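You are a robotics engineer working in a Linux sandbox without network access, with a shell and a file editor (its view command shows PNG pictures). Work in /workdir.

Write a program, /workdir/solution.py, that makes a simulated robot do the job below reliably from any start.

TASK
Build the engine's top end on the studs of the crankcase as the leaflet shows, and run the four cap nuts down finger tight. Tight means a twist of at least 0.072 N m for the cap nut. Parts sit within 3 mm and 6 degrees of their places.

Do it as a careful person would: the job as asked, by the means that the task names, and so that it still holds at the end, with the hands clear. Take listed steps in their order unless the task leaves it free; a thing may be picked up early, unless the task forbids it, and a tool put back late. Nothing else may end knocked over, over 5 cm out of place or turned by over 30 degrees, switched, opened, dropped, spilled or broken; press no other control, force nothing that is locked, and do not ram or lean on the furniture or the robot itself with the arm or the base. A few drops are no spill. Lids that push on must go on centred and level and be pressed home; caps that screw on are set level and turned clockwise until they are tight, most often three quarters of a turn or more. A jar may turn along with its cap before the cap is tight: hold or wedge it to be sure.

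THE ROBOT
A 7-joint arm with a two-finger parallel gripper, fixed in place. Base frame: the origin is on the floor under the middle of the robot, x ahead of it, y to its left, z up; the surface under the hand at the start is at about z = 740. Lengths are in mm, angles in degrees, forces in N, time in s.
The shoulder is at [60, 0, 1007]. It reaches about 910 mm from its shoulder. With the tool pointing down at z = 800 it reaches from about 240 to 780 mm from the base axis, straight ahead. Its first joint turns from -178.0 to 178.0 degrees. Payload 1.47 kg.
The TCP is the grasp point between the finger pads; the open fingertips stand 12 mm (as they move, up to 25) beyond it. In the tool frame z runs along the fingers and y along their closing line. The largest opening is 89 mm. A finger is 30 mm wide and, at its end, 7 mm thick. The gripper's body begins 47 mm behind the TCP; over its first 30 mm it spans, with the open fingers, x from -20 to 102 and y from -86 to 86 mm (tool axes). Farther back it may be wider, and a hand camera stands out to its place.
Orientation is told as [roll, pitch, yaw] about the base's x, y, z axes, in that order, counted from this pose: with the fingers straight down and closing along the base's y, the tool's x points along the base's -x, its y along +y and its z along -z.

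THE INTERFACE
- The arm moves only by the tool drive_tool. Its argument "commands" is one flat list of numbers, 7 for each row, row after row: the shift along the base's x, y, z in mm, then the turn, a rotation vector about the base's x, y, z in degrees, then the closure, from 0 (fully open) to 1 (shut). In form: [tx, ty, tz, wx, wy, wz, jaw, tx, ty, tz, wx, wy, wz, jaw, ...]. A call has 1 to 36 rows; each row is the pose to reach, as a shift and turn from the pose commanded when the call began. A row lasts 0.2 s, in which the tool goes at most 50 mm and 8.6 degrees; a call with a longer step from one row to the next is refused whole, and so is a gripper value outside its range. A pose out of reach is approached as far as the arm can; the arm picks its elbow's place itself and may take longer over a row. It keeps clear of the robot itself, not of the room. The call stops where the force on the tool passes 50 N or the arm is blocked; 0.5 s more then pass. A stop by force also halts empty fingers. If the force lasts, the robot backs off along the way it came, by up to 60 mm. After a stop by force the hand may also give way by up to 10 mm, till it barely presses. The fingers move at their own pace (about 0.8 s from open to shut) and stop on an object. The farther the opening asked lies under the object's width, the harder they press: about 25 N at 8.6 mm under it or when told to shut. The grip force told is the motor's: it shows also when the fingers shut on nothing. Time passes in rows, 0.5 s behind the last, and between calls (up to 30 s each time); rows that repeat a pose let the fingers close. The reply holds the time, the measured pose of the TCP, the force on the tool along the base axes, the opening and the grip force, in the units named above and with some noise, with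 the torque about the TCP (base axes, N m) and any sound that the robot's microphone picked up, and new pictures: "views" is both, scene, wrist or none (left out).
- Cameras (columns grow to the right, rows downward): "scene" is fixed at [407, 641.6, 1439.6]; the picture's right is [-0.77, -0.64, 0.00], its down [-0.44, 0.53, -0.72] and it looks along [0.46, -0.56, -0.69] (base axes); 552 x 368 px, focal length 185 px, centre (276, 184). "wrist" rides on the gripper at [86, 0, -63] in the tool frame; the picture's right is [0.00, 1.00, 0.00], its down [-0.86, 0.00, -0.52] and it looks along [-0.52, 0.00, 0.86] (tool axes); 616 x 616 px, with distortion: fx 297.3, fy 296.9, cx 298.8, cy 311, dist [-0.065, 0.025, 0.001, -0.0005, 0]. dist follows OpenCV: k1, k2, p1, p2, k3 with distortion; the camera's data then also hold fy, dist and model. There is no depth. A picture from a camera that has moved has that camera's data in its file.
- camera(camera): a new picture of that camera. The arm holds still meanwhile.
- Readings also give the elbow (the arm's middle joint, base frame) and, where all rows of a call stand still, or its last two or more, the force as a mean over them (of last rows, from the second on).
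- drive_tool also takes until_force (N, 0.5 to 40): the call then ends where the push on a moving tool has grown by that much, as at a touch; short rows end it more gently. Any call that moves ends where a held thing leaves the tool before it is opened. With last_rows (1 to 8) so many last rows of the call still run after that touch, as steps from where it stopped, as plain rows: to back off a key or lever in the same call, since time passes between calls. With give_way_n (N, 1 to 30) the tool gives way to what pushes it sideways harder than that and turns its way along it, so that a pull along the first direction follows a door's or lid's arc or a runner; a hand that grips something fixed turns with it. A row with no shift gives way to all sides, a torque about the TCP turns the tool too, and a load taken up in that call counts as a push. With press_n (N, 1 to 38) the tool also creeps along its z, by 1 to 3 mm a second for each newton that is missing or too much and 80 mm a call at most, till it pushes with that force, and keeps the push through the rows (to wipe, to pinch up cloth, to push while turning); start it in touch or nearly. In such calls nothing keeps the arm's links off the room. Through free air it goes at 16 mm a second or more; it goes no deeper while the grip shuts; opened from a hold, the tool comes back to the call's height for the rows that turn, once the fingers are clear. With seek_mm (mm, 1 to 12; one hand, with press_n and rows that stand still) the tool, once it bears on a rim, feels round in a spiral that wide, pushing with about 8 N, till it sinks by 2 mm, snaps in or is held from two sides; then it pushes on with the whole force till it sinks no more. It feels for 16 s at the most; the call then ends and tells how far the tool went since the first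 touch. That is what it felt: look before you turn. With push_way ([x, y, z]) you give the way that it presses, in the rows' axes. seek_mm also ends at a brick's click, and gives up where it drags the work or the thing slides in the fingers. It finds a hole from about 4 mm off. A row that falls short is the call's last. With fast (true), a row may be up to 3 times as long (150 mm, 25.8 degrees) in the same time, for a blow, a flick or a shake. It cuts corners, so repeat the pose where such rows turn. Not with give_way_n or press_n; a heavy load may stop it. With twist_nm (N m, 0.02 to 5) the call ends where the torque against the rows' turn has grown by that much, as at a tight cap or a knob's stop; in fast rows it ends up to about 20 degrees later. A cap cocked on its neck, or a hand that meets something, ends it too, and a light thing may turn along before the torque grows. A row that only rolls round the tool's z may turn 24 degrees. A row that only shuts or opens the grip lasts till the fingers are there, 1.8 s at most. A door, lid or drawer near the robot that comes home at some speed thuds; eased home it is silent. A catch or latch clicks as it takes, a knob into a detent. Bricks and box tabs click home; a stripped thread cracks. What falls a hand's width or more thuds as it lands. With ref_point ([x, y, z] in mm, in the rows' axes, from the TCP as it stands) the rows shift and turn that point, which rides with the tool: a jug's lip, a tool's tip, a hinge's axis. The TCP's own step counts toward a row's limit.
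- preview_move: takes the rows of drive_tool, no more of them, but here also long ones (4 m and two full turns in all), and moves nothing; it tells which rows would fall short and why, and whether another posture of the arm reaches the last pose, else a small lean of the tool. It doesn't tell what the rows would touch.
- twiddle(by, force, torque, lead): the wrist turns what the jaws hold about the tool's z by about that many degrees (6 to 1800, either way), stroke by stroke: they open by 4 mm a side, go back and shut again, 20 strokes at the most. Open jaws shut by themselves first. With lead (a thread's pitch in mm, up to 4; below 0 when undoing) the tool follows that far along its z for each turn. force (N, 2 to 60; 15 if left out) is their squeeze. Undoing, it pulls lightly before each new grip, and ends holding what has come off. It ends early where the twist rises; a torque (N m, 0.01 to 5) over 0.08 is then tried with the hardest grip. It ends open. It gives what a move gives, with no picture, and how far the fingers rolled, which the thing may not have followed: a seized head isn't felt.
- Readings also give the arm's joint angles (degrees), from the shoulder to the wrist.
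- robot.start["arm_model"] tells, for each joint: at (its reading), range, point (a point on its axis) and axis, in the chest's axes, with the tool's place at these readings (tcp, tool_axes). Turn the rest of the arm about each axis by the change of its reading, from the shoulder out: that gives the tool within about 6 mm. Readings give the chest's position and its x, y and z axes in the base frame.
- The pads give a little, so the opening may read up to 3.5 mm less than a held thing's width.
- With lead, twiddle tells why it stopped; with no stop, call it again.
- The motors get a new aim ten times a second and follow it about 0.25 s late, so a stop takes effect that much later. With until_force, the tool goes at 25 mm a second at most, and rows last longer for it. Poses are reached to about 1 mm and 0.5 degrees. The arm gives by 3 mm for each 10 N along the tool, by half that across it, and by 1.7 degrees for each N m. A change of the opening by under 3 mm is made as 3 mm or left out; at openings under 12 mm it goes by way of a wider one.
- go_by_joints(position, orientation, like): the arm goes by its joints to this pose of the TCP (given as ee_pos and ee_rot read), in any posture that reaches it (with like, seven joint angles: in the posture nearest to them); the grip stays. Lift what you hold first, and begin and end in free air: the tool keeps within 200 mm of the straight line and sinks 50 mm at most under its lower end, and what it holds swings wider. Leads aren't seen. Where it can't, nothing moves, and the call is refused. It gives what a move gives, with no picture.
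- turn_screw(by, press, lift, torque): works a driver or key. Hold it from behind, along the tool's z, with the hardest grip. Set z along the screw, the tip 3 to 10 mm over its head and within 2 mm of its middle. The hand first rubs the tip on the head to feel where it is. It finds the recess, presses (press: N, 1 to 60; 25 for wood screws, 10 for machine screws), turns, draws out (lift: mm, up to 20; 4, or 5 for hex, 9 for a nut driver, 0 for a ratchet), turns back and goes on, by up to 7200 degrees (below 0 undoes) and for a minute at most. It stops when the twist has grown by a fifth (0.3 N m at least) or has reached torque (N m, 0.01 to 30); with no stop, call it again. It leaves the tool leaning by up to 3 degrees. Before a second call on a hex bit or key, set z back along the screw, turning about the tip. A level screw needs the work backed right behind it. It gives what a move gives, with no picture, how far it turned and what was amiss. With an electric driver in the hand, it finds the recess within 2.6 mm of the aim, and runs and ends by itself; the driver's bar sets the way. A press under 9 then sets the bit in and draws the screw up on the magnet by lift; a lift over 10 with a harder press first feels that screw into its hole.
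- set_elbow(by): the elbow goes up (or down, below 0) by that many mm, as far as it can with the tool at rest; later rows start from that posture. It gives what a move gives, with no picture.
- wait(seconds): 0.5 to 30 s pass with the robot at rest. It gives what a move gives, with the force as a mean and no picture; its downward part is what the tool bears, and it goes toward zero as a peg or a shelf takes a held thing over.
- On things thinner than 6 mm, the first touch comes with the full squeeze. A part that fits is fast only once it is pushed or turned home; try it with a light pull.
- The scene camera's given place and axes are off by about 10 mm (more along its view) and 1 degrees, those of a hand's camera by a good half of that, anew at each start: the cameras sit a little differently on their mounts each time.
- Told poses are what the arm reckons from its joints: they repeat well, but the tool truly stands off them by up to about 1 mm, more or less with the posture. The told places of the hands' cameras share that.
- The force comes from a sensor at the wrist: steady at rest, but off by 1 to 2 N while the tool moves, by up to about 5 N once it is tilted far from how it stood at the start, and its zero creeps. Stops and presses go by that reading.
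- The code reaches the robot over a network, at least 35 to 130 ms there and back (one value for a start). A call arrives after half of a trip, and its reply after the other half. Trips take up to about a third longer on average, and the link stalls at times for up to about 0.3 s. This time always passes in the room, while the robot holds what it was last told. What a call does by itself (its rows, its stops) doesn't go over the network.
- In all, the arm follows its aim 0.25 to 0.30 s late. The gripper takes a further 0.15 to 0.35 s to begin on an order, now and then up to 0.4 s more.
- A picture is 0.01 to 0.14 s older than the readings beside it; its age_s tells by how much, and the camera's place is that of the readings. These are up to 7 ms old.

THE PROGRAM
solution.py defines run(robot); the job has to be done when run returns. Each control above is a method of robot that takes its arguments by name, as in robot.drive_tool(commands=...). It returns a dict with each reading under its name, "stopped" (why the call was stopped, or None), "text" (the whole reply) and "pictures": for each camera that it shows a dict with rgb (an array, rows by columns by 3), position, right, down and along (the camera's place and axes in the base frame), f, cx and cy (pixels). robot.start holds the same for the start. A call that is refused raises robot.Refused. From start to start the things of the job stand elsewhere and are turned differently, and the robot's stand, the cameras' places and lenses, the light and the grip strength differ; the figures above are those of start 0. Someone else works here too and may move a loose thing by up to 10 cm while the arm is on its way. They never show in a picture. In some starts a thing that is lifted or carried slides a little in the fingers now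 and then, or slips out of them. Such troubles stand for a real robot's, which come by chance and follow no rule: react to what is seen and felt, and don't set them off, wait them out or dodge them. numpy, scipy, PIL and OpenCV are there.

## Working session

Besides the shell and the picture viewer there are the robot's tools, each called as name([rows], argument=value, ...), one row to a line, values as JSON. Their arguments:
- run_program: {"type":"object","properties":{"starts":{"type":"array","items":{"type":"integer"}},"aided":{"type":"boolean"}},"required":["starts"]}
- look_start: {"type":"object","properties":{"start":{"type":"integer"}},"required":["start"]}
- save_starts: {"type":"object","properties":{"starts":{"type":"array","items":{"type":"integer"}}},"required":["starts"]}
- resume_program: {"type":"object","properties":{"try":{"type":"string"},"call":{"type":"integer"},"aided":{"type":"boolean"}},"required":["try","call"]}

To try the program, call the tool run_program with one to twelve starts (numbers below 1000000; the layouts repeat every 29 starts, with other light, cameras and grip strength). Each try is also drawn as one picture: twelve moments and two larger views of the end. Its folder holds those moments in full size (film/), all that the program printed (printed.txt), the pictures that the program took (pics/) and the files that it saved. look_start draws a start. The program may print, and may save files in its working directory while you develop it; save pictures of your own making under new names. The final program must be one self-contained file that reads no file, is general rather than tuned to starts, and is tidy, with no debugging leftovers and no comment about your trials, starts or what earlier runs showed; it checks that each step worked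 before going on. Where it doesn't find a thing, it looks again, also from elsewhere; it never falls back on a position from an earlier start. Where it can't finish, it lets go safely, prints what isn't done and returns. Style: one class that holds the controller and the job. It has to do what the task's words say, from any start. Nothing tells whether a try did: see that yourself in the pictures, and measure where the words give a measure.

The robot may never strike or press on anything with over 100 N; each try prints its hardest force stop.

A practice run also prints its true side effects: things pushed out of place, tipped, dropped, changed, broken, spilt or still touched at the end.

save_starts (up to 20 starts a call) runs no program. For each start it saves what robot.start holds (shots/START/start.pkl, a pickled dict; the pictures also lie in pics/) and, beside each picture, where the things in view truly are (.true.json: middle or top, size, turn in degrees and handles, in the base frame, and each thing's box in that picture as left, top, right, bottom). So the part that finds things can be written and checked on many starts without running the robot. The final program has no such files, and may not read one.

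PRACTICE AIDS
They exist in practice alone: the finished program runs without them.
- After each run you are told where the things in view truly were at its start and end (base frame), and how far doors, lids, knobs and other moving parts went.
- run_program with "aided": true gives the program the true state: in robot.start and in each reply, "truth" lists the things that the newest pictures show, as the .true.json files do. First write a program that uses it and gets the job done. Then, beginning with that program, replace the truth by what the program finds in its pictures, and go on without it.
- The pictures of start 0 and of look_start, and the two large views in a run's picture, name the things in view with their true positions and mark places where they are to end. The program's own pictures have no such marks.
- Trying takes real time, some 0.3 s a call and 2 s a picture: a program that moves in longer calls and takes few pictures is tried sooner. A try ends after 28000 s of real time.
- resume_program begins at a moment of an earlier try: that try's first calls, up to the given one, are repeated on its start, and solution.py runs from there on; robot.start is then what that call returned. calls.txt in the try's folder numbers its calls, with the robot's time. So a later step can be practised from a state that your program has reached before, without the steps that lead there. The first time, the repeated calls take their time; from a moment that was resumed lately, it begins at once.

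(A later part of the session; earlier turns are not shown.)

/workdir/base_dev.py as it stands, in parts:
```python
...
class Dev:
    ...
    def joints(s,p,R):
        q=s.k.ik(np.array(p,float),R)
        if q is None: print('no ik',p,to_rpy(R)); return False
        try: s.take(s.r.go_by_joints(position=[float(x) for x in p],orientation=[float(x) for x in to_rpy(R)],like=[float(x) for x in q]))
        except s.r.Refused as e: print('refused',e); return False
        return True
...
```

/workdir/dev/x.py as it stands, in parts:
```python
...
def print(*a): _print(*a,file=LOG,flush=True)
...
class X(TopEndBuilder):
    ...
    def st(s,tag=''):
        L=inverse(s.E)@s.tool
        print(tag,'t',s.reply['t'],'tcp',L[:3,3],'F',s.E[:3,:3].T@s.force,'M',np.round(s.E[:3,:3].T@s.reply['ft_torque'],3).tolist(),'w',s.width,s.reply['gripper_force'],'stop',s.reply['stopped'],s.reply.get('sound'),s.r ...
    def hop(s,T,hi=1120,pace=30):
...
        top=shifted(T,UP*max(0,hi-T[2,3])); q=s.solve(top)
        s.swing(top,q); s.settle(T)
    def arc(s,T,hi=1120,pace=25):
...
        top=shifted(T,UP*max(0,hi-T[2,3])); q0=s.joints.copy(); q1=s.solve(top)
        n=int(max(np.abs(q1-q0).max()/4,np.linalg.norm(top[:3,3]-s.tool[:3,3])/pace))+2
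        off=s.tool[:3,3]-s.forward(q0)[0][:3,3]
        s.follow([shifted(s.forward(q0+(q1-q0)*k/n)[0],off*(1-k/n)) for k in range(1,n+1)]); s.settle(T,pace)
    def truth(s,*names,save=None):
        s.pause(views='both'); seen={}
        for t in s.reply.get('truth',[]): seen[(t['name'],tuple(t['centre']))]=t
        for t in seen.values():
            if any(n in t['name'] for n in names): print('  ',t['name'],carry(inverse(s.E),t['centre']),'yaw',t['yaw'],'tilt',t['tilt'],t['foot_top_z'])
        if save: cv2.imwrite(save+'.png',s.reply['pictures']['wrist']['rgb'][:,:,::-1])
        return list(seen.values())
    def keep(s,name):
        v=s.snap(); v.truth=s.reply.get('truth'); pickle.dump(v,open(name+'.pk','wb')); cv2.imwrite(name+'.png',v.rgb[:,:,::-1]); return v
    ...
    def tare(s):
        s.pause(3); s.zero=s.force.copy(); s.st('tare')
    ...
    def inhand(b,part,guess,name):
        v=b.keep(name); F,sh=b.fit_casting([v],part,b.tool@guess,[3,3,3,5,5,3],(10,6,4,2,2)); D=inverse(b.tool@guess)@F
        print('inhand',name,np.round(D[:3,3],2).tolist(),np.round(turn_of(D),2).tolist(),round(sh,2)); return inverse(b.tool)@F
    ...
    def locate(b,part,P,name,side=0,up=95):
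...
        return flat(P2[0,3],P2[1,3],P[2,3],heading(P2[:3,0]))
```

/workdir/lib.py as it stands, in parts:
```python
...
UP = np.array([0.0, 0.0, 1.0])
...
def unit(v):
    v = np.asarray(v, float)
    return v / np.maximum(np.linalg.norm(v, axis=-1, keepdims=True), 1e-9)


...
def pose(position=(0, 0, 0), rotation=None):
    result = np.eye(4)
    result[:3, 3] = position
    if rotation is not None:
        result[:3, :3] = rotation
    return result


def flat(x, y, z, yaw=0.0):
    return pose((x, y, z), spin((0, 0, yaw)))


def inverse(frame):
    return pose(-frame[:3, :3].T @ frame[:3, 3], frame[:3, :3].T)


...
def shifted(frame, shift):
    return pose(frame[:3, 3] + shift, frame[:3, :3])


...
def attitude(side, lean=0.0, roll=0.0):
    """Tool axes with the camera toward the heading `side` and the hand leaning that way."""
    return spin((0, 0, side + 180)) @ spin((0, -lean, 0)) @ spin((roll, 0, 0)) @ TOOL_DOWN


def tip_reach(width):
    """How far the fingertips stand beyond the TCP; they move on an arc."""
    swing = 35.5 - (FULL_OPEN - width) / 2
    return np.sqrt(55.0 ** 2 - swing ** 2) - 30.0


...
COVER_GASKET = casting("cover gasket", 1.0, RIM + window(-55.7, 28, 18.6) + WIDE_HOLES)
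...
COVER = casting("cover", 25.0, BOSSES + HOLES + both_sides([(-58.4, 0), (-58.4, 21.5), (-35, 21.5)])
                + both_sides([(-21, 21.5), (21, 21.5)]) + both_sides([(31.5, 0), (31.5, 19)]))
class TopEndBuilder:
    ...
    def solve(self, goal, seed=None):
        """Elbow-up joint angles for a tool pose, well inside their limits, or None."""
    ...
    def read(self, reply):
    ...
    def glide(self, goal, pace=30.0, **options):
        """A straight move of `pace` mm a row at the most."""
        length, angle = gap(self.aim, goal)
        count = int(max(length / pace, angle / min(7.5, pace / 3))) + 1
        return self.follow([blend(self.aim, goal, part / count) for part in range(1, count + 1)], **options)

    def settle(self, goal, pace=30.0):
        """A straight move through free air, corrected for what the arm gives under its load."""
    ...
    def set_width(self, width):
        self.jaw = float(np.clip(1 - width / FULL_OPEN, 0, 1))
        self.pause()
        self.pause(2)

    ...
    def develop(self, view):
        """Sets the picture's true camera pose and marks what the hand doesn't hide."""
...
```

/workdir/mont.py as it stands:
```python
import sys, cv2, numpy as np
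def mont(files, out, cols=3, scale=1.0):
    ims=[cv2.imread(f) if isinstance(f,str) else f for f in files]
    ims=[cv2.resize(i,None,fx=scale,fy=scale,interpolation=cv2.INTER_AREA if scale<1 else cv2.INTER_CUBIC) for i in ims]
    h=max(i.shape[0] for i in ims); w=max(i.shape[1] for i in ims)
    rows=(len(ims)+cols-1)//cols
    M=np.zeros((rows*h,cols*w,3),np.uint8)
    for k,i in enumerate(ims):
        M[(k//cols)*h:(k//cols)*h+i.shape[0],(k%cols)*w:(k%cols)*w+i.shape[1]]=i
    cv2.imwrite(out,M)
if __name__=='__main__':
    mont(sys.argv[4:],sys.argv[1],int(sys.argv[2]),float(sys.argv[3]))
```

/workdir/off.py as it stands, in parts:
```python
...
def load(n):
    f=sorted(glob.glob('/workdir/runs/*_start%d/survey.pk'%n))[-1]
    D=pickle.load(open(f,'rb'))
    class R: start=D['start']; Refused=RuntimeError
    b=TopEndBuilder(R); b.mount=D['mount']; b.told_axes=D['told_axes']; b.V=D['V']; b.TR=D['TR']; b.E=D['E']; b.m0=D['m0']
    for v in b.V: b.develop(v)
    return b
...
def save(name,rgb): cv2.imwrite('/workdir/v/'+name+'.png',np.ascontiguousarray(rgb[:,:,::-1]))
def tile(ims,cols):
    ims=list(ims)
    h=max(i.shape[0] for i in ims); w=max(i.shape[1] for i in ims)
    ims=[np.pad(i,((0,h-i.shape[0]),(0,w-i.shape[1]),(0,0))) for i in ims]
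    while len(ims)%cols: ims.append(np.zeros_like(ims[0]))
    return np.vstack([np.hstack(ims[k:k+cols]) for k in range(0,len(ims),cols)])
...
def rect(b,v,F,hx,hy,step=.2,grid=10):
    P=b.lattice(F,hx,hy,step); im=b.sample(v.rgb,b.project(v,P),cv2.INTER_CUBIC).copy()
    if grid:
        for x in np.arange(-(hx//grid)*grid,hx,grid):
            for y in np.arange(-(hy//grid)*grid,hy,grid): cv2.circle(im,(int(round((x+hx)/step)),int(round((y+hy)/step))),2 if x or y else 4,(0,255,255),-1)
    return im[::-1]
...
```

```bash
cd /workdir; cat dev/x.py dev/e1.py off.py; cat mk.sh last.sh
```

```text
import pickle, time
LOG=open("log.txt","w")
_print=print
np.set_printoptions(precision=1,suppress=True,linewidth=200)
def print(*a): _print(*a,file=LOG,flush=True)
E0=flat(479.75,200.5,0,-90.)
class X(TopEndBuilder):
    def __init__(s,robot):
        if 'arm_model' not in robot.start: robot.start['arm_model']=pickle.load(open('/workdir/shots/0/start.pkl','rb'))['arm_model']
        super().__init__(robot)
        st=pickle.load(open('/workdir/shots/0/start.pkl','rb'))
        s.arm.tool=pose(st['ee_pos'],TOOL_DOWN); s.arm.at=np.array(st['arm_model']['at'])
        s.E=E0; s.n=0; D=pickle.load(open('/workdir/runs/009_start0/survey.pk','rb')); s.mount=D['mount']; s.told_axes=D['told_axes']
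    def T(s,X,Y,z,side=0,lean=0,roll=0,at=(0,0,0)):
        R=s.E[:3,:3]@attitude(side,lean,roll); return pose(carry(s.E,(X,Y,z))-R@np.array(at,float),R)
    def st(s,tag=''):
        L=inverse(s.E)@s.tool
        print(tag,'t',s.reply['t'],'tcp',L[:3,3],'F',s.E[:3,:3].T@s.force,'M',np.round(s.E[:3,:3].T@s.reply['ft_torque'],3).tolist(),'w',s.width,s.reply['gripper_force'],'stop',s.reply['stopped'],s.reply.get('sound'),s.reply.get('sounds'))
    def hop(s,T,hi=1120,pace=30):
        if s.tool[2,3]<hi-5: s.glide(shifted(s.aim,UP*(hi-s.aim[2,3])),pace)
        top=shifted(T,UP*max(0,hi-T[2,3])); q=s.solve(top)
        s.swing(top,q); s.settle(T)
    def arc(s,T,hi=1120,pace=25):
        if s.tool[2,3]<hi-5: s.glide(shifted(s.aim,UP*(hi-s.aim[2,3])),pace)
        top=shifted(T,UP*max(0,hi-T[2,3])); q0=s.joints.copy(); q1=s.solve(top)
        n=int(max(np.abs(q1-q0).max()/4,np.linalg.norm(top[:3,3]-s.tool[:3,3])/pace))+2
        off=s.tool[:3,3]-s.forward(q0)[0][:3,3]
        s.follow([shifted(s.forward(q0+(q1-q0)*k/n)[0],off*(1-k/n)) for k in range(1,n+1)]); s.settle(T,pace)
    def truth(s,*names,save=None):
        s.pause(views='both'); seen={}
        for t in s.reply.get('truth',[]): seen[(t['name'],tuple(t['centre']))]=t
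        for t in seen.values():
            if any(n in t['name'] for n in names): print('  ',t['name'],carry(inverse(s.E),t['centre']),'yaw',t['yaw'],'tilt',t['tilt'],t['foot_top_z'])
        if save: cv2.imwrite(save+'.png',s.reply['pictures']['wrist']['rgb'][:,:,::-1])
        return list(seen.values())
    def keep(s,name):
        v=s.snap(); v.truth=s.reply.get('truth'); pickle.dump(v,open(name+'.pk','wb')); cv2.imwrite(name+'.png',v.rgb[:,:,::-1]); return v
    def creep(s,d,n,tag='',lim=12):
        for k in range(n):
            s.drive([np.r_[d,0,0,0]]*3); s.st(tag)
            if np.linalg.norm(s.force-s.zero)>lim: break
    def tare(s):
        s.pause(3); s.zero=s.force.copy(); s.st('tare')
    def thread(s,T,depth=10,tag='thread'):
        s.tare(); s.glide(shifted(T,-UP*depth),1,until_force=5); s.st(tag)
        if s.reply['stopped']:
            s.creep((0,0,-0.8),6,'creep',lim=8)
    def dowel(b,p,stud,side,lean,zrel,pickside=None):
        R=b.E[:3,:3]@attitude(side if pickside is None else pickside,lean); tip=tip_reach(10)
        zed=741+15*np.sin(np.radians(lean)) if lean else 748
        at=np.array([0,0,tip]); G=pose(np.r_[p,zed]-R@at,R)
        b.set_width(24); b.hop(shifted(G,UP*30)); b.settle(G,10); b.set_width(0); b.st('shut')
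        b.glide(shifted(G,UP*30),8); up=zed-740
        T=b.T(*stud,993.5+up+3,side,lean,at=at); b.arc(T); b.keep('dow%d_%d'%(stud[0],zrel))
        b.thread(T,12)
        if np.linalg.norm(b.force-b.zero)>5:
            b.pause(3,press_n=8,seek_mm=3,push_way=[0,0,-1]); b.st('seek'); print(b.reply['text'][-400:])
        b.glide(shifted(b.aim,UP*(b.T(*stud,zrel+up,side,lean,at=at)[2,3]-b.tool[2,3])),8,until_force=6); b.st('down')
        b.set_width(18); b.st('open'); b.truth('dowel')
        b.glide(shifted(b.aim,UP*(1060-b.tool[2,3])),30)
    def inhand(b,part,guess,name):
        v=b.keep(name); F,sh=b.fit_casting([v],part,b.tool@guess,[3,3,3,5,5,3],(10,6,4,2,2)); D=inverse(b.tool@guess)@F
        print('inhand',name,np.round(D[:3,3],2).tolist(),np.round(turn_of(D),2).tolist(),round(sh,2)); return inverse(b.tool)@F
    def steps(b,T,n,d=1.5,lim=5,tag='step',quiet=False):
        for k in range(1,n+1):
            b.glide(shifted(T,-UP*d*k)); 
            if not quiet: b.st(tag)
            if np.linalg.norm(b.force-b.zero)>lim: break
        if quiet: b.st(tag)
    def locate(b,part,P,name,side=0,up=95):
        T=P@pose((-20,0,up),attitude(side,-5)); b.hop(T); v=b.keep(name); P2,sh=b.fit_casting([v],part,P,[3,3,1,.3,.3,3]); print(name,round(sh,2),(inverse(P)@P2)[:3,3],turn_of(inverse(P)@P2))
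        return flat(P2[0,3],P2[1,3],P[2,3],heading(P2[:3,0]))
def run(robot):
    b=X(robot); b.jaw=1.; b.zero=np.array([0,0,-7.2])
    b.glide(shifted(b.aim,UP*5),2); b.tare()
    H0=inverse(pose((-6,32.3,tip_reach(26)-12),attitude(0)))@pose((0,0,-6),spin((2.4,0,0)))
    H=b.inhand(HEAD,H0,'h5'); print((inverse(b.E)@b.tool@H)[:3,3],turn_of(inverse(b.E)@b.tool@H))
    T=b.E@pose((0,0,958.5+10))@inverse(H); b.settle(T,3); b.tare()
    b.glide(shifted(T,-UP*14),1,until_force=8); b.st('down'); b.truth('head')
    r=b.pause(3,press_n=10,seek_mm=2,push_way=[0,0,-1]); b.aim=b.tool; b.st('seek'); print(r['text'][-300:]); b.truth('head')
    b.set_width(36); b.glide(shifted(b.aim,UP*90)); b.truth('head',save='hf')
    # pocket probes
    b.set_width(0); tip=tip_reach(0)
    for X_,Y_ in ((-6,0),):
        T=b.T(X_,Y_,958.5+tip+5); b.settle(shifted(T,UP*50)); b.tare(); b.glide(shifted(T,-UP*35),3,until_force=4); print('   ',X_,Y_,'tip z %.1f'%(b.tool[2,3]-tip),bool(b.reply['stopped'])); b.glide(shifted(T,UP*70))
    b.set_width(60)
    C=flat(493,78,755,-14)
    for k,sd in enumerate((0,90,-90)):
        T=b.camera_pose(carry(C,(0,0,0))+UP*150+bearing(-14+sd)*40,-14+sd,15)
        T=pose(carry(C,(0,0,75))-bearing(-14+sd)*30,attitude(-14+sd))
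        if sd==90: continue
        b.hop(T); b.keep('cam%d'%k)
import pickle,glob,sys,time,importlib
from lib import *
import lib
np.set_printoptions(precision=2,suppress=True,linewidth=200)
from mont import mont
def load(n):
    f=sorted(glob.glob('/workdir/runs/*_start%d/survey.pk'%n))[-1]
    D=pickle.load(open(f,'rb'))
    class R: start=D['start']; Refused=RuntimeError
    b=TopEndBuilder(R); b.mount=D['mount']; b.told_axes=D['told_axes']; b.V=D['V']; b.TR=D['TR']; b.E=D['E']; b.m0=D['m0']
    for v in b.V: b.develop(v)
    return b
def have(): return sorted({int(f.split('start')[1].split('/')[0]) for f in glob.glob('/workdir/runs/*/survey.pk')})
def save(name,rgb): cv2.imwrite('/workdir/v/'+name+'.png',np.ascontiguousarray(rgb[:,:,::-1]))
def tile(ims,cols):
    ims=list(ims)
    h=max(i.shape[0] for i in ims); w=max(i.shape[1] for i in ims)
    ims=[np.pad(i,((0,h-i.shape[0]),(0,w-i.shape[1]),(0,0))) for i in ims]
    while len(ims)%cols: ims.append(np.zeros_like(ims[0]))
    return np.vstack([np.hstack(ims[k:k+cols]) for k in range(0,len(ims),cols)])
def oldview(b,f):
    D=pickle.load(open(f,'rb')); p=D['pic']
    told=Rotation.from_matrix(np.array([p['right'],p['down'],p['along']]).T).as_matrix()
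    tool=pose(D['ee_pos'],Rotation.from_euler('xyz',D['ee_rot'],degrees=True).as_matrix()@TOOL_DOWN)
    lens=np.array([[p['f'],0,p['cx']],[0,p['fy'],p['cy']],[0,0,1]])
    return b.develop(Record(rgb=np.ascontiguousarray(p['rgb']),lens=lens,dist=np.array(p['dist'],float),told=pose(tool[:3,3],told),tool=tool,width=D['width']))
def rect(b,v,F,hx,hy,step=.2,grid=10):
    P=b.lattice(F,hx,hy,step); im=b.sample(v.rgb,b.project(v,P),cv2.INTER_CUBIC).copy()
    if grid:
        for x in np.arange(-(hx//grid)*grid,hx,grid):
            for y in np.arange(-(hy//grid)*grid,hy,grid): cv2.circle(im,(int(round((x+hx)/step)),int(round((y+hy)/step))),2 if x or y else 4,(0,255,255),-1)
    return im[::-1]
def draw(b,v,P,im=None,col=(255,0,255),sc=1):
    im=cv2.resize(v.rgb,None,fx=sc,fy=sc,interpolation=cv2.INTER_CUBIC) if im is None else im
    for p in b.project(v,P):
        cv2.circle(im,tuple(np.round(((p+.5)*sc-.5)*16).astype(int).tolist()),12,col,-1,cv2.LINE_AA,4)
    return im
NAMES={'base gasket':(BASE_GASKET,12.4),'fire ring gasket':(FIRE_GASKET,12.4),'cover gasket':(COVER_GASKET,12.4),'new cylinder barrel':(BARREL,7.9),'new cylinder head':(HEAD,7.9),'finned cam cover':(COVER,12.4)}
def truepose(t):
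    return flat(*t['centre'][:2],t['foot_top_z'][1],t['yaw'])@pose((NAMES[t['name']][1],0,0))
#!/bin/bash
cd /workdir; cat src/[0-9]*.py > lib.py; cp lib.py solution.py
for f in "$@"; do cat dev/$f >> solution.py; done
python3 -m py_compile solution.py
#!/bin/bash
d=$(ls -d /workdir/runs/* | tail -1); echo $d; cat $d/log.txt | sed 's/stop None None None//; s/the force on the tool changed.*//' | cut -c1-${1:-150}
```

```bash
cd /workdir; cat runs/022_start0/log.txt | cut -c1-200; tail -5 runs/022_start0/calls.txt | cut -c1-200; ls runs/022_start0; python3 -c "
import json,glob
for t in json.load(open(glob.glob('shots/0/pics/*scene.true.json')[0])) if glob.glob('shots/0/pics/*scene.true.json') else []: print(t)
"; ls shots/0 shots/0/pics
```

```text
tare t 419.8 tcp [  -2.    34.5 1064.9] F [-0.2 -0.2 -6.9] M [0.25, -0.0, -0.02] w 26.8 25.1 stop None None None
inhand h5 [-3.33, 0.56, -0.64] [0.28, -1.27, -0.48] 0.41
[   0.9    3.8 1043.9] [ 5.4 -2.1 -0.7]
tare t 426.1 tcp [  -3.4   36.  1051.9] F [ 0.7 -1.8 -1.6] M [-0.19, -0.14, 0.06] w 26.8 24.9 stop None None None
down t 428.2 tcp [  -3.3   36.1 1051.7] F [-0.1 -0.4 -4.1] M [0.05, -0.02, -0.02] w 26.8 25.0 stop stopped in row 7: the force on the tool changed by as much as was asked; the commanded pose now lies 
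   new cylinder head [  -3.5    4.2 1020. ] yaw -90.0 tilt 0 [993.0, 1046.0]
seek t 439.9 tcp [ -6.2  31.4 972.4] F [-0.2 -0.9 -3.7] M [0.06, 0.04, -0.01] w 26.8 25.4 stop None None None
 61.0, 114.4]
elbow: [121.9, 24.9, 1297.1]
joints allow a turn about the tool's z of: [60.0, -290.0]
the tool went since the first touch: [-4.9, 2.9, -79.4]
chest position: [0.2, -0.2, 1007.0]
chest axes: [[1.0, 0.0, -0.0001], [0.0, 1.0, 0.0], [0.0001, 0.0, 1.0]]
stops so far: 2, the hardest at 53 N
   new cylinder head [ -7.5   0.2 939. ] yaw -90.0 tilt 2 [910.0, 968.0]
   new cylinder head [ -7.5  -0.8 933. ] yaw -90.0 tilt 0 [907.0, 959.0]
tare t 451.7 tcp [  -5.6    0.2 1037.7] F [ 0.4 -0.5  0. ] M [0.08, 0.06, -0.02] w 0.0 20.3 stop None None None
    -6 0 tip z 939.6 True
331 469.0 s drive_tool
332 471.2 s drive_tool
333 473.8 s go_by_joints
334 476.7 s drive_tool
335 477.4 s drive_tool
calls.txt
cam0.pk
cam0.png
cam2.pk
cam2.png
film
film.png
h5.pk
h5.png
hf.png
log.txt
pics
printed.txt
solution.py
time_s
things
shots/0:
pics
start.pkl

shots/0/pics:
000_scene.json
000_scene.png
000_scene.true.json
000_wrist.json
000_wrist.png
000_wrist.true.json
```

View /workdir/start0/pics/000_wrist.png

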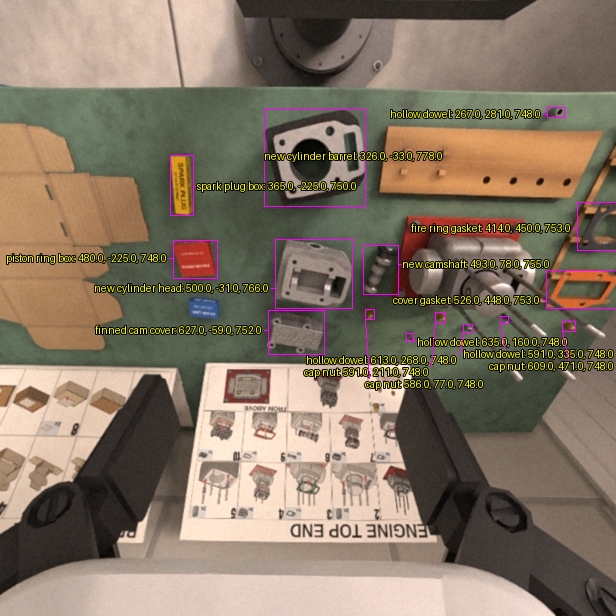

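View /workdir/runs/022_start0/cam0.png

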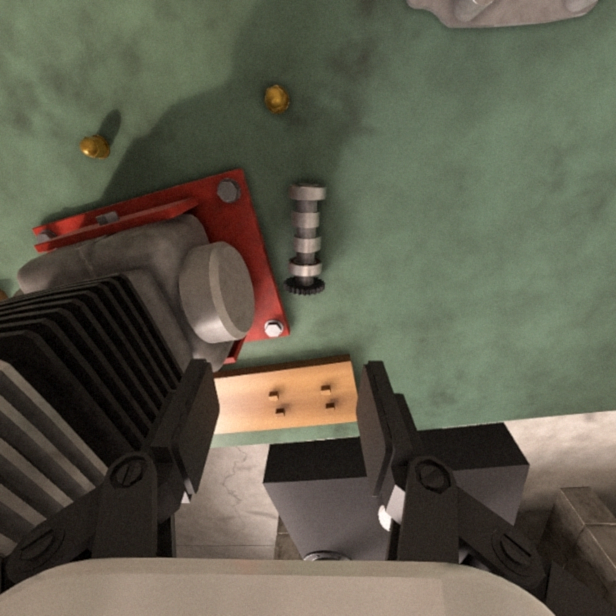

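```bash
cd /workdir; cat shots/0/pics/000_wrist.true.json | python3 -c "
import json,sys
d=json.load(sys.stdin)
for t in (d if isinstance(d,list) else d.get('things',d)): print(t)
" | cut -c1-330
cat > /tmp/a.py <<'E'
import sys; sys.path.insert(0,'/workdir')
from off import *
b=load(0)
ims=[]
for n in ('cam0','cam2'):
    v=pickle.load(open('/workdir/runs/022_start0/%s.pk'%n,'rb')); b.develop(v)
    t=[t for t in v.truth if 'camshaft' in t['name']][0]; print(t, v.eye[:3,3])
    F=flat(*t['centre'],t['yaw'])
    ims.append(rect(b,v,F,50,25,.1))
save('a',tile(ims,1))
E
python3 /tmp/a.py
```

```text
{'name': 'new cylinder barrel', 'centre': [326.0, -33.0, 778.0], 'size': [110.0, 92.0, 76.0], 'yaw': -77.0, 'tilt': 0, 'foot_top_z': [740.0, 816.0], 'box': [264, 109, 365, 206]}
{'name': 'new cylinder head', 'centre': [500.0, -31.0, 766.0], 'size': [110.0, 92.0, 52.0], 'yaw': -102.0, 'tilt': 0, 'foot_top_z': [740.0, 792.0], 'box': [275, 239, 352, 308]}
{'name': 'finned cam cover', 'centre': [627.0, -59.0, 752.0], 'size': [101.0, 74.0, 25.0], 'yaw': -102.0, 'tilt': 0, 'foot_top_z': [740.0, 765.0], 'box': [268, 310, 324, 354]}
{'name': 'base gasket', 'centre': [302.0, 451.0, 753.0], 'size': [101.0, 74.0, 1.0], 'yaw': -91.0, 'tilt': 0, 'foot_top_z': [752.0, 753.0]}
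{'name': 'fire ring gasket', 'centre': [414.0, 450.0, 753.0], 'size': [101.0, 74.0, 2.0], 'yaw': -91.0, 'tilt': 0, 'foot_top_z': [752.0, 753.0], 'box': [577, 202, 618, 250]}
{'name': 'cover gasket', 'centre': [526.0, 448.0, 753.0], 'size': [101.0, 74.0, 1.0], 'yaw': -91.0, 'tilt': 0, 'foot_top_z': [752.0, 753.0], 'box': [546, 270, 616, 308]}
{'name': 'hollow dowel', 'centre': [635.0, 160.0, 748.0], 'size': [10.0, 10.0, 16.0], 'yaw': -62.0, 'tilt': 0, 'foot_top_z': [740.0, 756.0], 'box': [406, 333, 413, 341]}
{'name': 'hollow dowel', 'centre': [591.0, 335.0, 748.0], 'size': [10.0, 10.0, 16.0], 'yaw': -40.0, 'tilt': 0, 'foot_top_z': [740.0, 756.0], 'box': [500, 316, 508, 323]}
{'name': 'hollow dowel', 'centre': [613.0, 268.0, 748.0], 'size': [10.0, 10.0, 16.0], 'yaw': 28.0, 'tilt': 0, 'foot_top_z': [740.0, 756.0], 'box': [463, 324, 472, 332]}
{'name': 'hollow dowel', 'centre': [267.0, 281.0, 748.0], 'size': [10.0, 10.0, 16.0], 'yaw': 21.0, 'tilt': 0, 'foot_top_z': [740.0, 756.0], 'box': [547, 107, 564, 117]}
{'name': 'new camshaft', 'centre': [493.0, 78.0, 755.0], 'size': [80.0, 32.0, 32.0], 'yaw': -14.0, 'tilt': 2, 'foot_top_z': [737.0, 772.0], 'box': [363, 245, 398, 294]}
{'name': 'cap nut', 'centre': [609.0, 471.0, 748.0], 'size': [16.0, 16.0, 17.0], 'yaw': 132.0, 'tilt': 0, 'foot_top_z': [740.0, 757.0], 'box': [562, 321, 575, 331]}
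{'name': 'cap nut', 'centre': [591.0, 211.0, 748.0], 'size': [16.0, 16.0, 17.0], 'yaw': 117.0, 'tilt': 0, 'foot_top_z': [740.0, 757.0], 'box': [435, 312, 445, 322]}
{'name': 'cap nut', 'centre': [586.0, 77.0, 748.0], 'size': [16.0, 16.0, 17.0], 'yaw': 155.0, 'tilt': 0, 'foot_top_z': [740.0, 757.0], 'box': [365, 309, 374, 319]}
{'name': 'spark plug box', 'centre': [365.0, -225.0, 750.0], 'size': [78.0, 20.0, 20.0], 'yaw': -6.0, 'tilt': 0, 'foot_top_z': [740.0, 760.0], 'box': [170, 155, 193, 215]}
{'name': 'piston ring box', 'centre': [480.0, -225.0, 748.0], 'size': [56.0, 56.0, 16.0], 'yaw': -86.0, 'tilt': 0, 'foot_top_z': [740.0, 756.0], 'box': [173, 240, 217, 278]}
{'name': 'new camshaft', 'centre': [493.0, 78.0, 755.0], 'size': [80.0, 32.0, 32.0], 'yaw': -14.0, 'tilt': 2, 'foot_top_z': [737.0, 772.0]} [555.03  51.37 971.26]
{'name': 'new camshaft', 'centre': [493.0, 78.0, 755.0], 'size': [80.0, 32.0, 32.0], 'yaw': -14.0, 'tilt': 2, 'foot_top_z': [737.0, 772.0]} [479.45  20.32 938.44]
```

View /workdir/v/a.png

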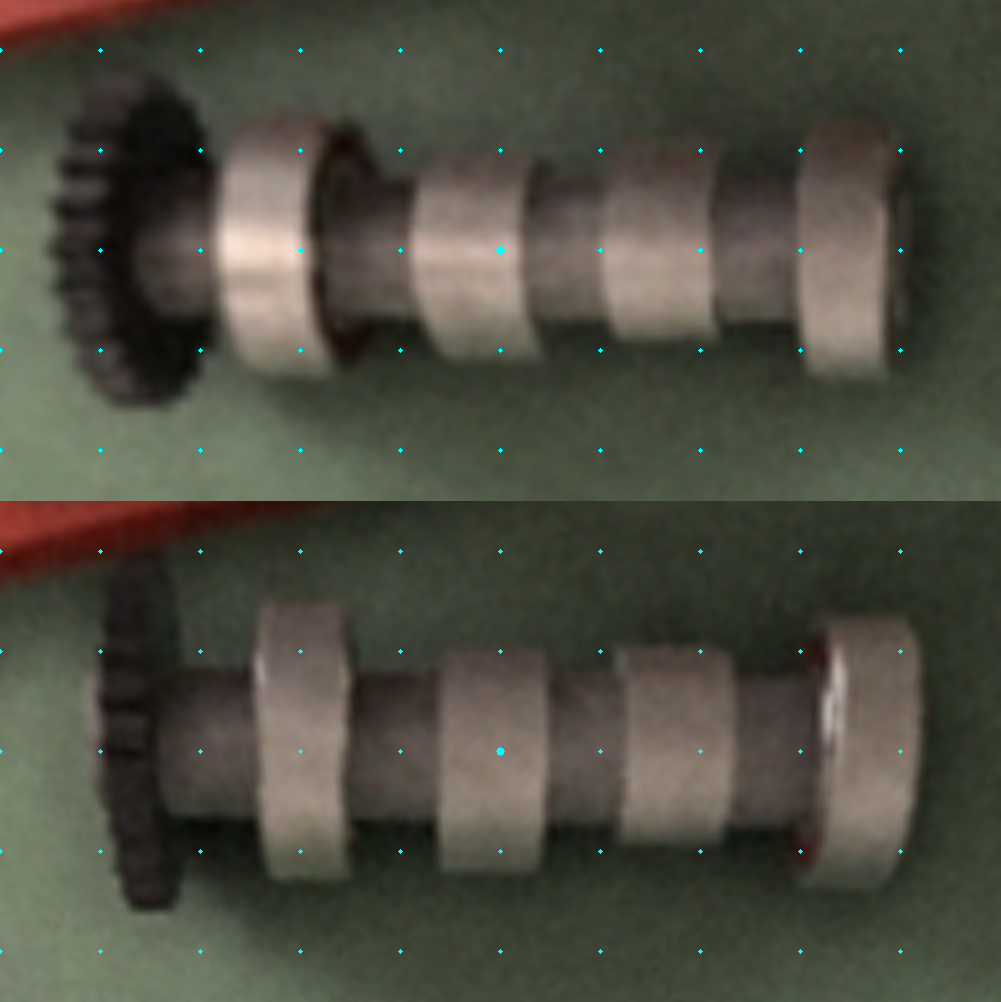

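```bash
cd /workdir
python3 - <<'E'
import json,glob
for n in range(20):
    seen={}
    for f in glob.glob('/workdir/shots/%d/pics/*.true.json'%n):
        d=json.load(open(f)); d=d if isinstance(d,list) else d.get('things',d)
        for t in d:
            if 'camshaft' in t['name']: seen[0]=t
    t=seen.get(0)
    print(n, t and (t['centre'],t['yaw'],t['tilt'],t['foot_top_z']))
E
cat runs/022_start0/printed.txt | tail -30 | cut -c1-300; ls runs/022_start0/things
```

```text
0 ([493.0, 78.0, 755.0], -14.0, 2, [737.0, 772.0])
1 ([475.0, -462.0, 755.0], -130.0, 2, [737.0, 772.0])
2 ([354.0, 385.0, 755.0], -142.0, 2, [737.0, 772.0])
3 ([568.0, -169.0, 755.0], 41.0, 2, [737.0, 772.0])
4 ([441.0, 248.0, 755.0], -51.0, 94, [736.0, 773.0])
5 ([322.0, 621.0, 760.0], -103.0, 31, [734.0, 787.0])
6 ([427.0, -461.0, 759.0], -115.0, 9, [737.0, 781.0])
7 ([396.0, -116.0, 755.0], -142.0, 39, [731.0, 779.0])
8 ([333.0, 93.0, 761.0], 38.0, 10, [738.0, 784.0])
9 ([339.0, 224.0, 755.0], -164.0, 2, [737.0, 772.0])
10 ([158.0, 269.0, 755.0], 126.0, 2, [737.0, 772.0])
11 ([486.0, -271.0, 755.0], -141.0, 2, [737.0, 772.0])
12 ([645.0, -177.0, 755.0], -47.0, 2, [737.0, 772.0])
13 ([216.0, 438.0, 761.0], -111.0, 8, [740.0, 782.0])
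14 ([307.0, 318.0, 767.0], -98.0, 3, [749.0, 784.0])
15 ([363.0, 188.0, 767.0], -47.0, 2, [749.0, 784.0])
16 ([497.0, 207.0, 755.0], -137.0, 2, [737.0, 772.0])
17 ([484.0, 30.0, 755.0], 135.0, 90, [737.0, 772.0])
18 ([654.0, -37.0, 755.0], -48.0, 28, [731.0, 778.0])
19 ([341.0, 662.0, 755.0], -25.0, 2, [737.0, 772.0])ls: cannot access 'runs/022_start0/things': No such file or directory
```

```bash
cd /workdir; cat > dev/e1.py <<'E'
def run(robot):
    b=X(robot); b.jaw=1-60/88.8; b.zero=np.zeros(3)
    b.glide(shifted(b.aim,UP*5),2); b.tare(); b.truth('cam','cover','head')
    C=flat(493,78,754.5,-14)
    tip=tip_reach(20)
    G=C@pose((9,0,tip-5),attitude(0))
    b.set_width(34); b.hop(shifted(G,UP*50)); b.keep('c0'); b.settle(G,8); b.st('at'); b.set_width(0); b.st('shut'); b.keep('c1'); b.truth('camshaft')
    b.glide(shifted(G,UP*60),8); b.tare(); b.keep('c2'); b.truth('camshaft')
    T=b.E@pose((-14+9,0,959+tip-5),attitude(0))
    b.arc(shifted(T,UP*60)); b.keep('c3'); b.truth('camshaft'); b.settle(shifted(T,UP*12),8); b.keep('c4'); b.truth('camshaft'); b.tare()
    b.glide(shifted(T,-UP*6),1,until_force=4); b.st('down'); b.truth('camshaft')
    b.set_width(30); b.st('open'); b.glide(shifted(b.aim,UP*60),10); b.keep('c5'); b.truth('camshaft','head')
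    # cover gasket
    P=flat(526,448,753,-91)@pose((12.4,0,0))
    b.set_width(88.8); P=b.locate(COVER_GASKET,P,'g0')
    tip=tip_reach(74); H=inverse(pose((-5,0,tip-4.5),attitude(0)))
    G=P@inverse(H); b.set_width(84); b.settle(shifted(G,UP*20)); b.settle(G,5); b.set_width(71); b.st('shut')
    b.glide(shifted(G,UP*60),8); H2=b.inhand(COVER_GASKET,H,'g1')
    T=b.E@pose((0,0,960))@inverse(H); b.arc(shifted(T,UP*55)); b.keep('g2'); b.truth('cover gasket'); b.tare()
    b.glide(shifted(T,-UP*2),2,until_force=4); b.st('down'); b.truth('cover gasket')
    b.set_width(84); b.glide(shifted(b.aim,UP*70),10); b.keep('g3'); b.truth('cover gasket','camshaft')
    # cover
    P=flat(627,-59,765,-102)@pose((12.4,0,0)); b.set_width(88.8); P=b.locate(COVER,P,'k0')
    tip=tip_reach(74); H=inverse(pose((0,0,tip-12),attitude(0)))
    G=P@inverse(H); b.set_width(86); b.settle(shifted(G,UP*30)); b.tare(); b.glide(G,4,until_force=6); b.st('at'); b.set_width(0); b.st('shut'); b.truth('finned')
    b.glide(shifted(G,UP*60),8); b.tare(); H2=b.inhand(COVER,H,'k1'); b.truth('finned')
E
./mk.sh x.py e1.py
```

```text
(no output)
```

resume_program(try="022_start0", call=335, aided=true)

```text
start 0: the program crashed; ended at 533 s after 40 calls; force stops 3, the hardest at 58 N; side effects: none; picture: runs/023_start0/film.png
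truly, at the start (base frame, mm): new cylinder barrel middle [326.0, -33.0, 778.0], turned -77.0 degrees; new cylinder head middle [500.0, -31.0, 766.0], turned -102.0 degrees; finned cam cover middle [627.0, -59.0, 752.0], turned -102.0 degrees; base gasket middle [302.0, 451.0, 753.0], turned -91.0 degrees; fire ring gasket middle [414.0, 450.0, 753.0], turned -91.0 degrees; cover gasket middle [526.0, 448.0, 753.0], turned -91.0 degrees; hollow dowel middle [635.0, 160.0, 748.0], turned -62.0 degrees; hollow dowel middle [591.0, 335.0, 748.0], turned -40.0 degrees; hollow dowel middle [613.0, 268.0, 748.0], turned 28.0 degrees; hollow dowel middle [267.0, 281.0, 748.0], turned 21.0 degrees; new camshaft middle [493.0, 78.0, 755.0], turned -14.0 degrees; cap nut middle [609.0, 471.0, 748.0], turned 132.0 degrees; cap nut middle [591.0, 211.0, 748.0], turned 117.0 degrees; cap nut middle [586.0, 77.0, 748.0], turned 155.0 degrees; spark plug box middle [365.0, -225.0, 750.0], turned -6.0 degrees; piston ring box middle [480.0, -225.0, 748.0], turned -86.0 degrees
truly, at the end (base frame, mm): new cylinder barrel middle [480.0, 208.0, 867.0], turned -89.0 degrees; new cylinder head middle [480.0, 209.0, 933.0], turned -90.0 degrees; finned cam cover middle [627.0, -59.0, 752.0], turned -102.0 degrees; cover gasket middle [526.0, 448.0, 753.0], turned -91.0 degrees; new camshaft middle [480.0, 213.0, 958.0], turned -90.0 degrees; cap nut middle [609.0, 471.0, 748.0], turned 132.0 degrees; cap nut middle [591.0, 211.0, 748.0], turned 117.0 degrees; cap nut middle [586.0, 77.0, 748.0], turned 155.0 degrees; dowel block middle [330.0, 207.0, 749.0], turned -90.0 degrees
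truly, parts that move: brown mailer left inner wall turns from 90 (shut) to 0 (open) degrees: 0 at the start, 0 to 0 on the way, 0 at the end
Traceback (most recent call last):
  File "solution.py", line 544, in run
    b.set_width(88.8); P=b.locate(COVER_GASKET,P,'g0')
                         ~~~~~~~~^^^^^^^^^^^^^^^^^^^^^
  File "solution.py", line 528, in locate
    T=P@pose((-20,0,up),attitude(side,-5)); b.hop(T); v=b.keep(name); P2,sh=b.fit_casting([v],part,P,[3,3,1,.3,.3,3]); print(name,round(sh,2),(inverse(P)@P2)[:3,3],turn_of(inverse(P)@P2))
                                            ~~~~~^^^
  File "solution.py", line 479, in hop
    s.swing(top,q); s.settle(T)
    ~~~~~~~^^^^^^^
  File "solution.py", line 240, in swing
    like=joints.tolist()))
         ^^^^^^^^^^^^^
AttributeError: 'NoneType' object has no attribute 'tolist'
```

```bash
cd /workdir; ./last.sh 170
```

```text
/workdir/runs/023_start0
tare t 479.9 tcp [ 89.3  28.6 879.8] F [ 0.2 -0.3 -0.1] M [0.04, 0.02, -0.02] w 59.6 0.1 
   new cylinder head [ -8.5   0.2 933. ] yaw -90.0 tilt 0 [907.0, 959.0]
   finned cam cover [259.5 147.2 752. ] yaw -102.0 tilt 0 [740.0, 765.0]
   cover gasket [-247.5   46.2  753. ] yaw -91.0 tilt 0 [752.0, 753.0]
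   new camshaft [122.5  13.2 755. ] yaw -14.0 tilt 2 [737.0, 772.0]
at t 493.8 tcp [124.7  22.1 774.6] F [ 0.2 -0.3  0.3] M [0.05, 0.05, -0.01] w 34.4 0.1 
shut t 495.9 tcp [124.7  22.1 774.6] F [ 0.3 -0.4  0.3] M [0.05, 0.05, 0.01] w 22.0 24.7 
   new camshaft [122.5  13.2 755. ] yaw -15.0 tilt 2 [737.0, 772.0]
tare t 500.8 tcp [124.6  22.4 834. ] F [ 0.4 -0.4 -2. ] M [0.07, 0.06, -0.02] w 21.2 24.4 
   new camshaft [121.5  14.2 814. ] yaw -20.0 tilt 4 [795.0, 832.0]
   new camshaft [ -12.5    1.2 1018. ] yaw -95.0 tilt 4 [1000.0, 1037.0]
   new camshaft [-12.5   1.2 971. ] yaw -95.0 tilt 4 [952.0, 989.0]
tare t 520.3 tcp [ -4.6   0.2 991.3] F [ 0.4  0.  -1.5] M [0.0, 0.05, 0.0] w 21.2 24.5 
down t 523.1 tcp [ -5.2  -0.2 984. ] F [ 0.2 -0.  -1.5] M [0.01, 0.01, -0.02] w 21.2 24.6 stop stopped in row 11: 
   new camshaft [-13.5   1.2 964. ] yaw -95.0 tilt 4 [945.0, 983.0]
open t 526.0 tcp [ -5.2   0.1 983.8] F [ 0.4 -0.3  0.5] M [0.04, 0.06, -0.01] w 30.8 0.0 
   new cylinder head [ -8.5   0.2 933. ] yaw -90.0 tilt 0 [907.0, 959.0]
   new camshaft [-12.5   0.2 958. ] yaw -90.0 tilt 8 [941.0, 976.0]
```

```bash
cd /workdir; python3 mont.py v/a.png 2 0.9 runs/023_start0/c0.png runs/023_start0/c2.png runs/023_start0/c4.png runs/023_start0/c5.png; ls runs/023_start0/film; tail -2 runs/023_start0/calls.txt
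```

```text
00_417s.png
01_440s.png
02_465s.png
03_481s.png
04_498s.png
05_502s.png
06_502s.png
07_516s.png
08_519s.png
09_524s.png
10_530s.png
11_533s.png
374 532.0 s drive_tool
375 533.2 s drive_tool
```

View /workdir/v/a.png

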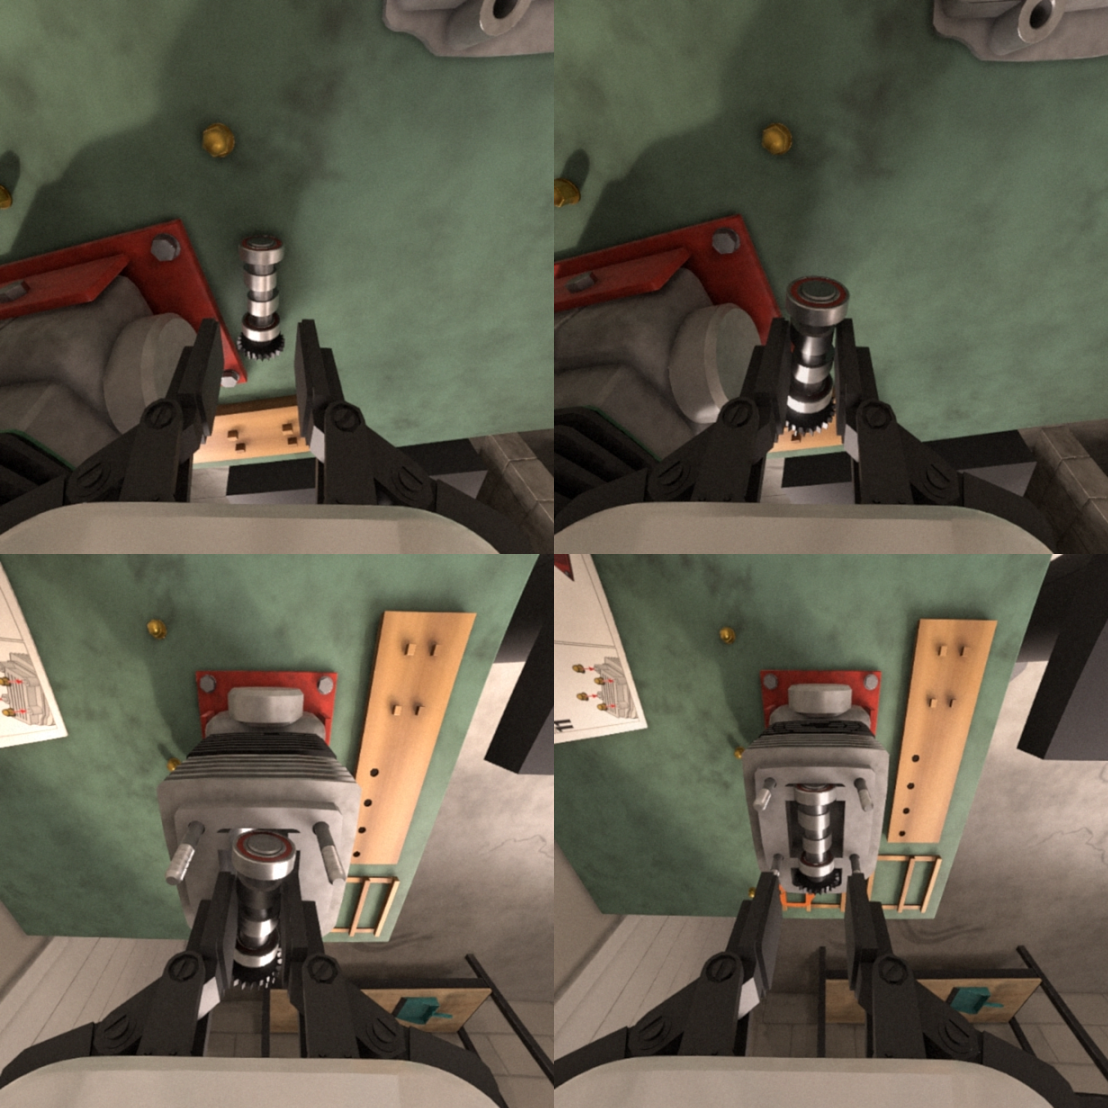

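View /workdir/runs/023_start0/film.png

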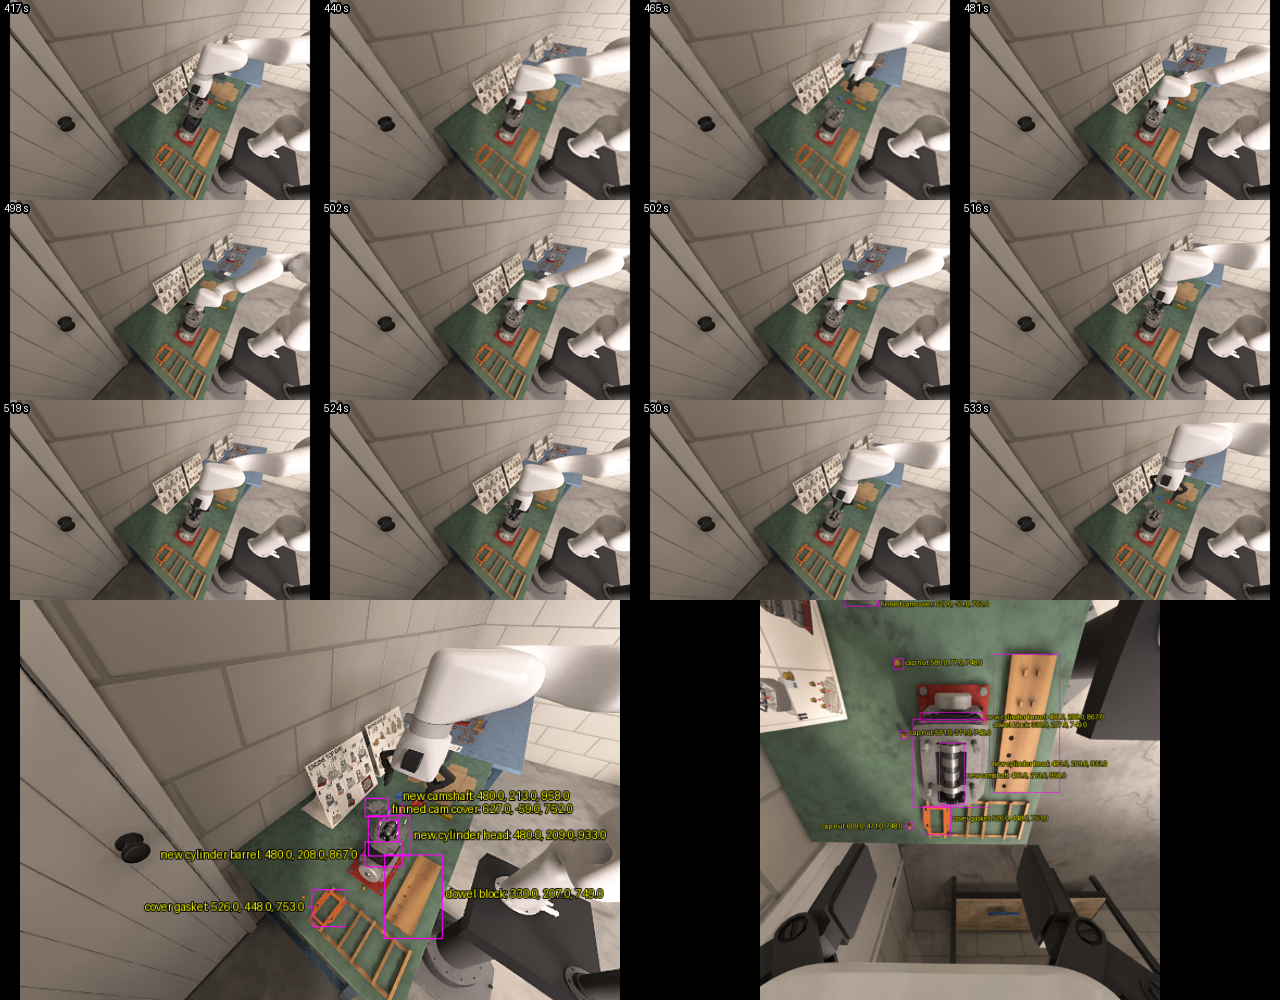

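```bash
cd /workdir
sed -i 's/hi=1120/hi=1065/g' dev/x.py
python3 - <<'E'
s=open('/workdir/dev/e1.py').read()
i=s.index("    C=flat(493"); j=s.index("    # cover gasket")
s=s[:i]+s[j:]
s=s.replace("b.jaw=1-60/88.8","b.jaw=0")
open('/workdir/dev/e1.py','w').write(s)
E
./mk.sh x.py e1.py
```

```text
(no output)
```

resume_program(try="023_start0", call=375, aided=true)

```text
start 0: the program crashed; ended at 538 s after 5 calls; force stops 0; side effects: none; picture: runs/024_start0/film.png
truly, at the start (base frame, mm): new cylinder barrel middle [326.0, -33.0, 778.0], turned -77.0 degrees; new cylinder head middle [500.0, -31.0, 766.0], turned -102.0 degrees; finned cam cover middle [627.0, -59.0, 752.0], turned -102.0 degrees; base gasket middle [302.0, 451.0, 753.0], turned -91.0 degrees; fire ring gasket middle [414.0, 450.0, 753.0], turned -91.0 degrees; cover gasket middle [526.0, 448.0, 753.0], turned -91.0 degrees; hollow dowel middle [635.0, 160.0, 748.0], turned -62.0 degrees; hollow dowel middle [591.0, 335.0, 748.0], turned -40.0 degrees; hollow dowel middle [613.0, 268.0, 748.0], turned 28.0 degrees; hollow dowel middle [267.0, 281.0, 748.0], turned 21.0 degrees; new camshaft middle [493.0, 78.0, 755.0], turned -14.0 degrees; cap nut middle [609.0, 471.0, 748.0], turned 132.0 degrees; cap nut middle [591.0, 211.0, 748.0], turned 117.0 degrees; cap nut middle [586.0, 77.0, 748.0], turned 155.0 degrees; spark plug box middle [365.0, -225.0, 750.0], turned -6.0 degrees; piston ring box middle [480.0, -225.0, 748.0], turned -86.0 degrees
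truly, at the end (base frame, mm): new cylinder barrel middle [480.0, 208.0, 867.0], turned -89.0 degrees; new cylinder head middle [480.0, 209.0, 933.0], turned -90.0 degrees; finned cam cover middle [627.0, -59.0, 752.0], turned -102.0 degrees; cover gasket middle [526.0, 448.0, 753.0], turned -91.0 degrees; new camshaft middle [480.0, 213.0, 958.0], turned -90.0 degrees; cap nut middle [609.0, 471.0, 748.0], turned 132.0 degrees; cap nut middle [591.0, 211.0, 748.0], turned 117.0 degrees; cap nut middle [586.0, 77.0, 748.0], turned 155.0 degrees; dowel block middle [330.0, 207.0, 749.0], turned -90.0 degrees
truly, parts that move: brown mailer left inner wall turns from 90 (shut) to 0 (open) degrees: 0 at the start, 0 to 0 on the way, 0 at the end
Traceback (most recent call last):
  File "solution.py", line 535, in run
    b.set_width(88.8); P=b.locate(COVER_GASKET,P,'g0')
                         ~~~~~~~~^^^^^^^^^^^^^^^^^^^^^
  File "solution.py", line 528, in locate
    T=P@pose((-20,0,up),attitude(side,-5)); b.hop(T); v=b.keep(name); P2,sh=b.fit_casting([v],part,P,[3,3,1,.3,.3,3]); print(name,round(sh,2),(inverse(P)@P2)[:3,3],turn_of(inverse(P)@P2))
                                            ~~~~~^^^
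  File "solution.py", line 479, in hop
    s.swing(top,q); s.settle(T)
    ~~~~~~~^^^^^^^
  File "solution.py", line 240, in swing
    like=joints.tolist()))
         ^^^^^^^^^^^^^
AttributeError: 'NoneType' object has no attribute 'tolist'
```

```bash
cd /workdir; ./last.sh 170
```

```text
/workdir/runs/024_start0
tare t 535.5 tcp [  -4.7   -0.4 1125. ] F [ 0.3 -0.4 -0.1] M [0.07, 0.04, -0.02] w 88.8 0.1 
   new cylinder head [ -8.5   0.2 933. ] yaw -90.0 tilt 0 [907.0, 959.0]
   finned cam cover [259.5 147.2 752. ] yaw -102.0 tilt 0 [740.0, 765.0]
   cover gasket [-247.5   46.2  753. ] yaw -91.0 tilt 0 [752.0, 753.0]
   new camshaft [-12.5   0.2 958. ] yaw -90.0 tilt 8 [941.0, 976.0]
```

```bash
cd /workdir; python3 - <<'E'
s=open('/workdir/dev/x.py').read()
s=s.replace("""        top=shifted(T,UP*max(0,hi-T[2,3])); q=s.solve(top)
""","""        top=s.over(T,hi); q=s.solve(top)
""").replace("top=shifted(T,UP*max(0,hi-T[2,3])); q0=s.joints.copy()","top=s.over(T,hi); q0=s.joints.copy()")
s=s.replace("    def hop(","""    def over(s,T,hi):
        top=shifted(T,UP*max(0,hi-T[2,3]))
        while s.solve(top) is None: top=shifted(top,-10*unit((top[:3,3]-s.shoulder)*[1,1,0]))
        return top
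    def hop(""")
s=s.replace("if s.tool[2,3]<hi-5: s.glide(shifted(s.aim,UP*(hi-s.aim[2,3])),pace)","if s.tool[2,3]<hi-5: s.glide(s.over(s.aim,hi),pace)")
open('/workdir/dev/x.py','w').write(s)
E
./mk.sh x.py e1.py
```

```text
(no output)
```

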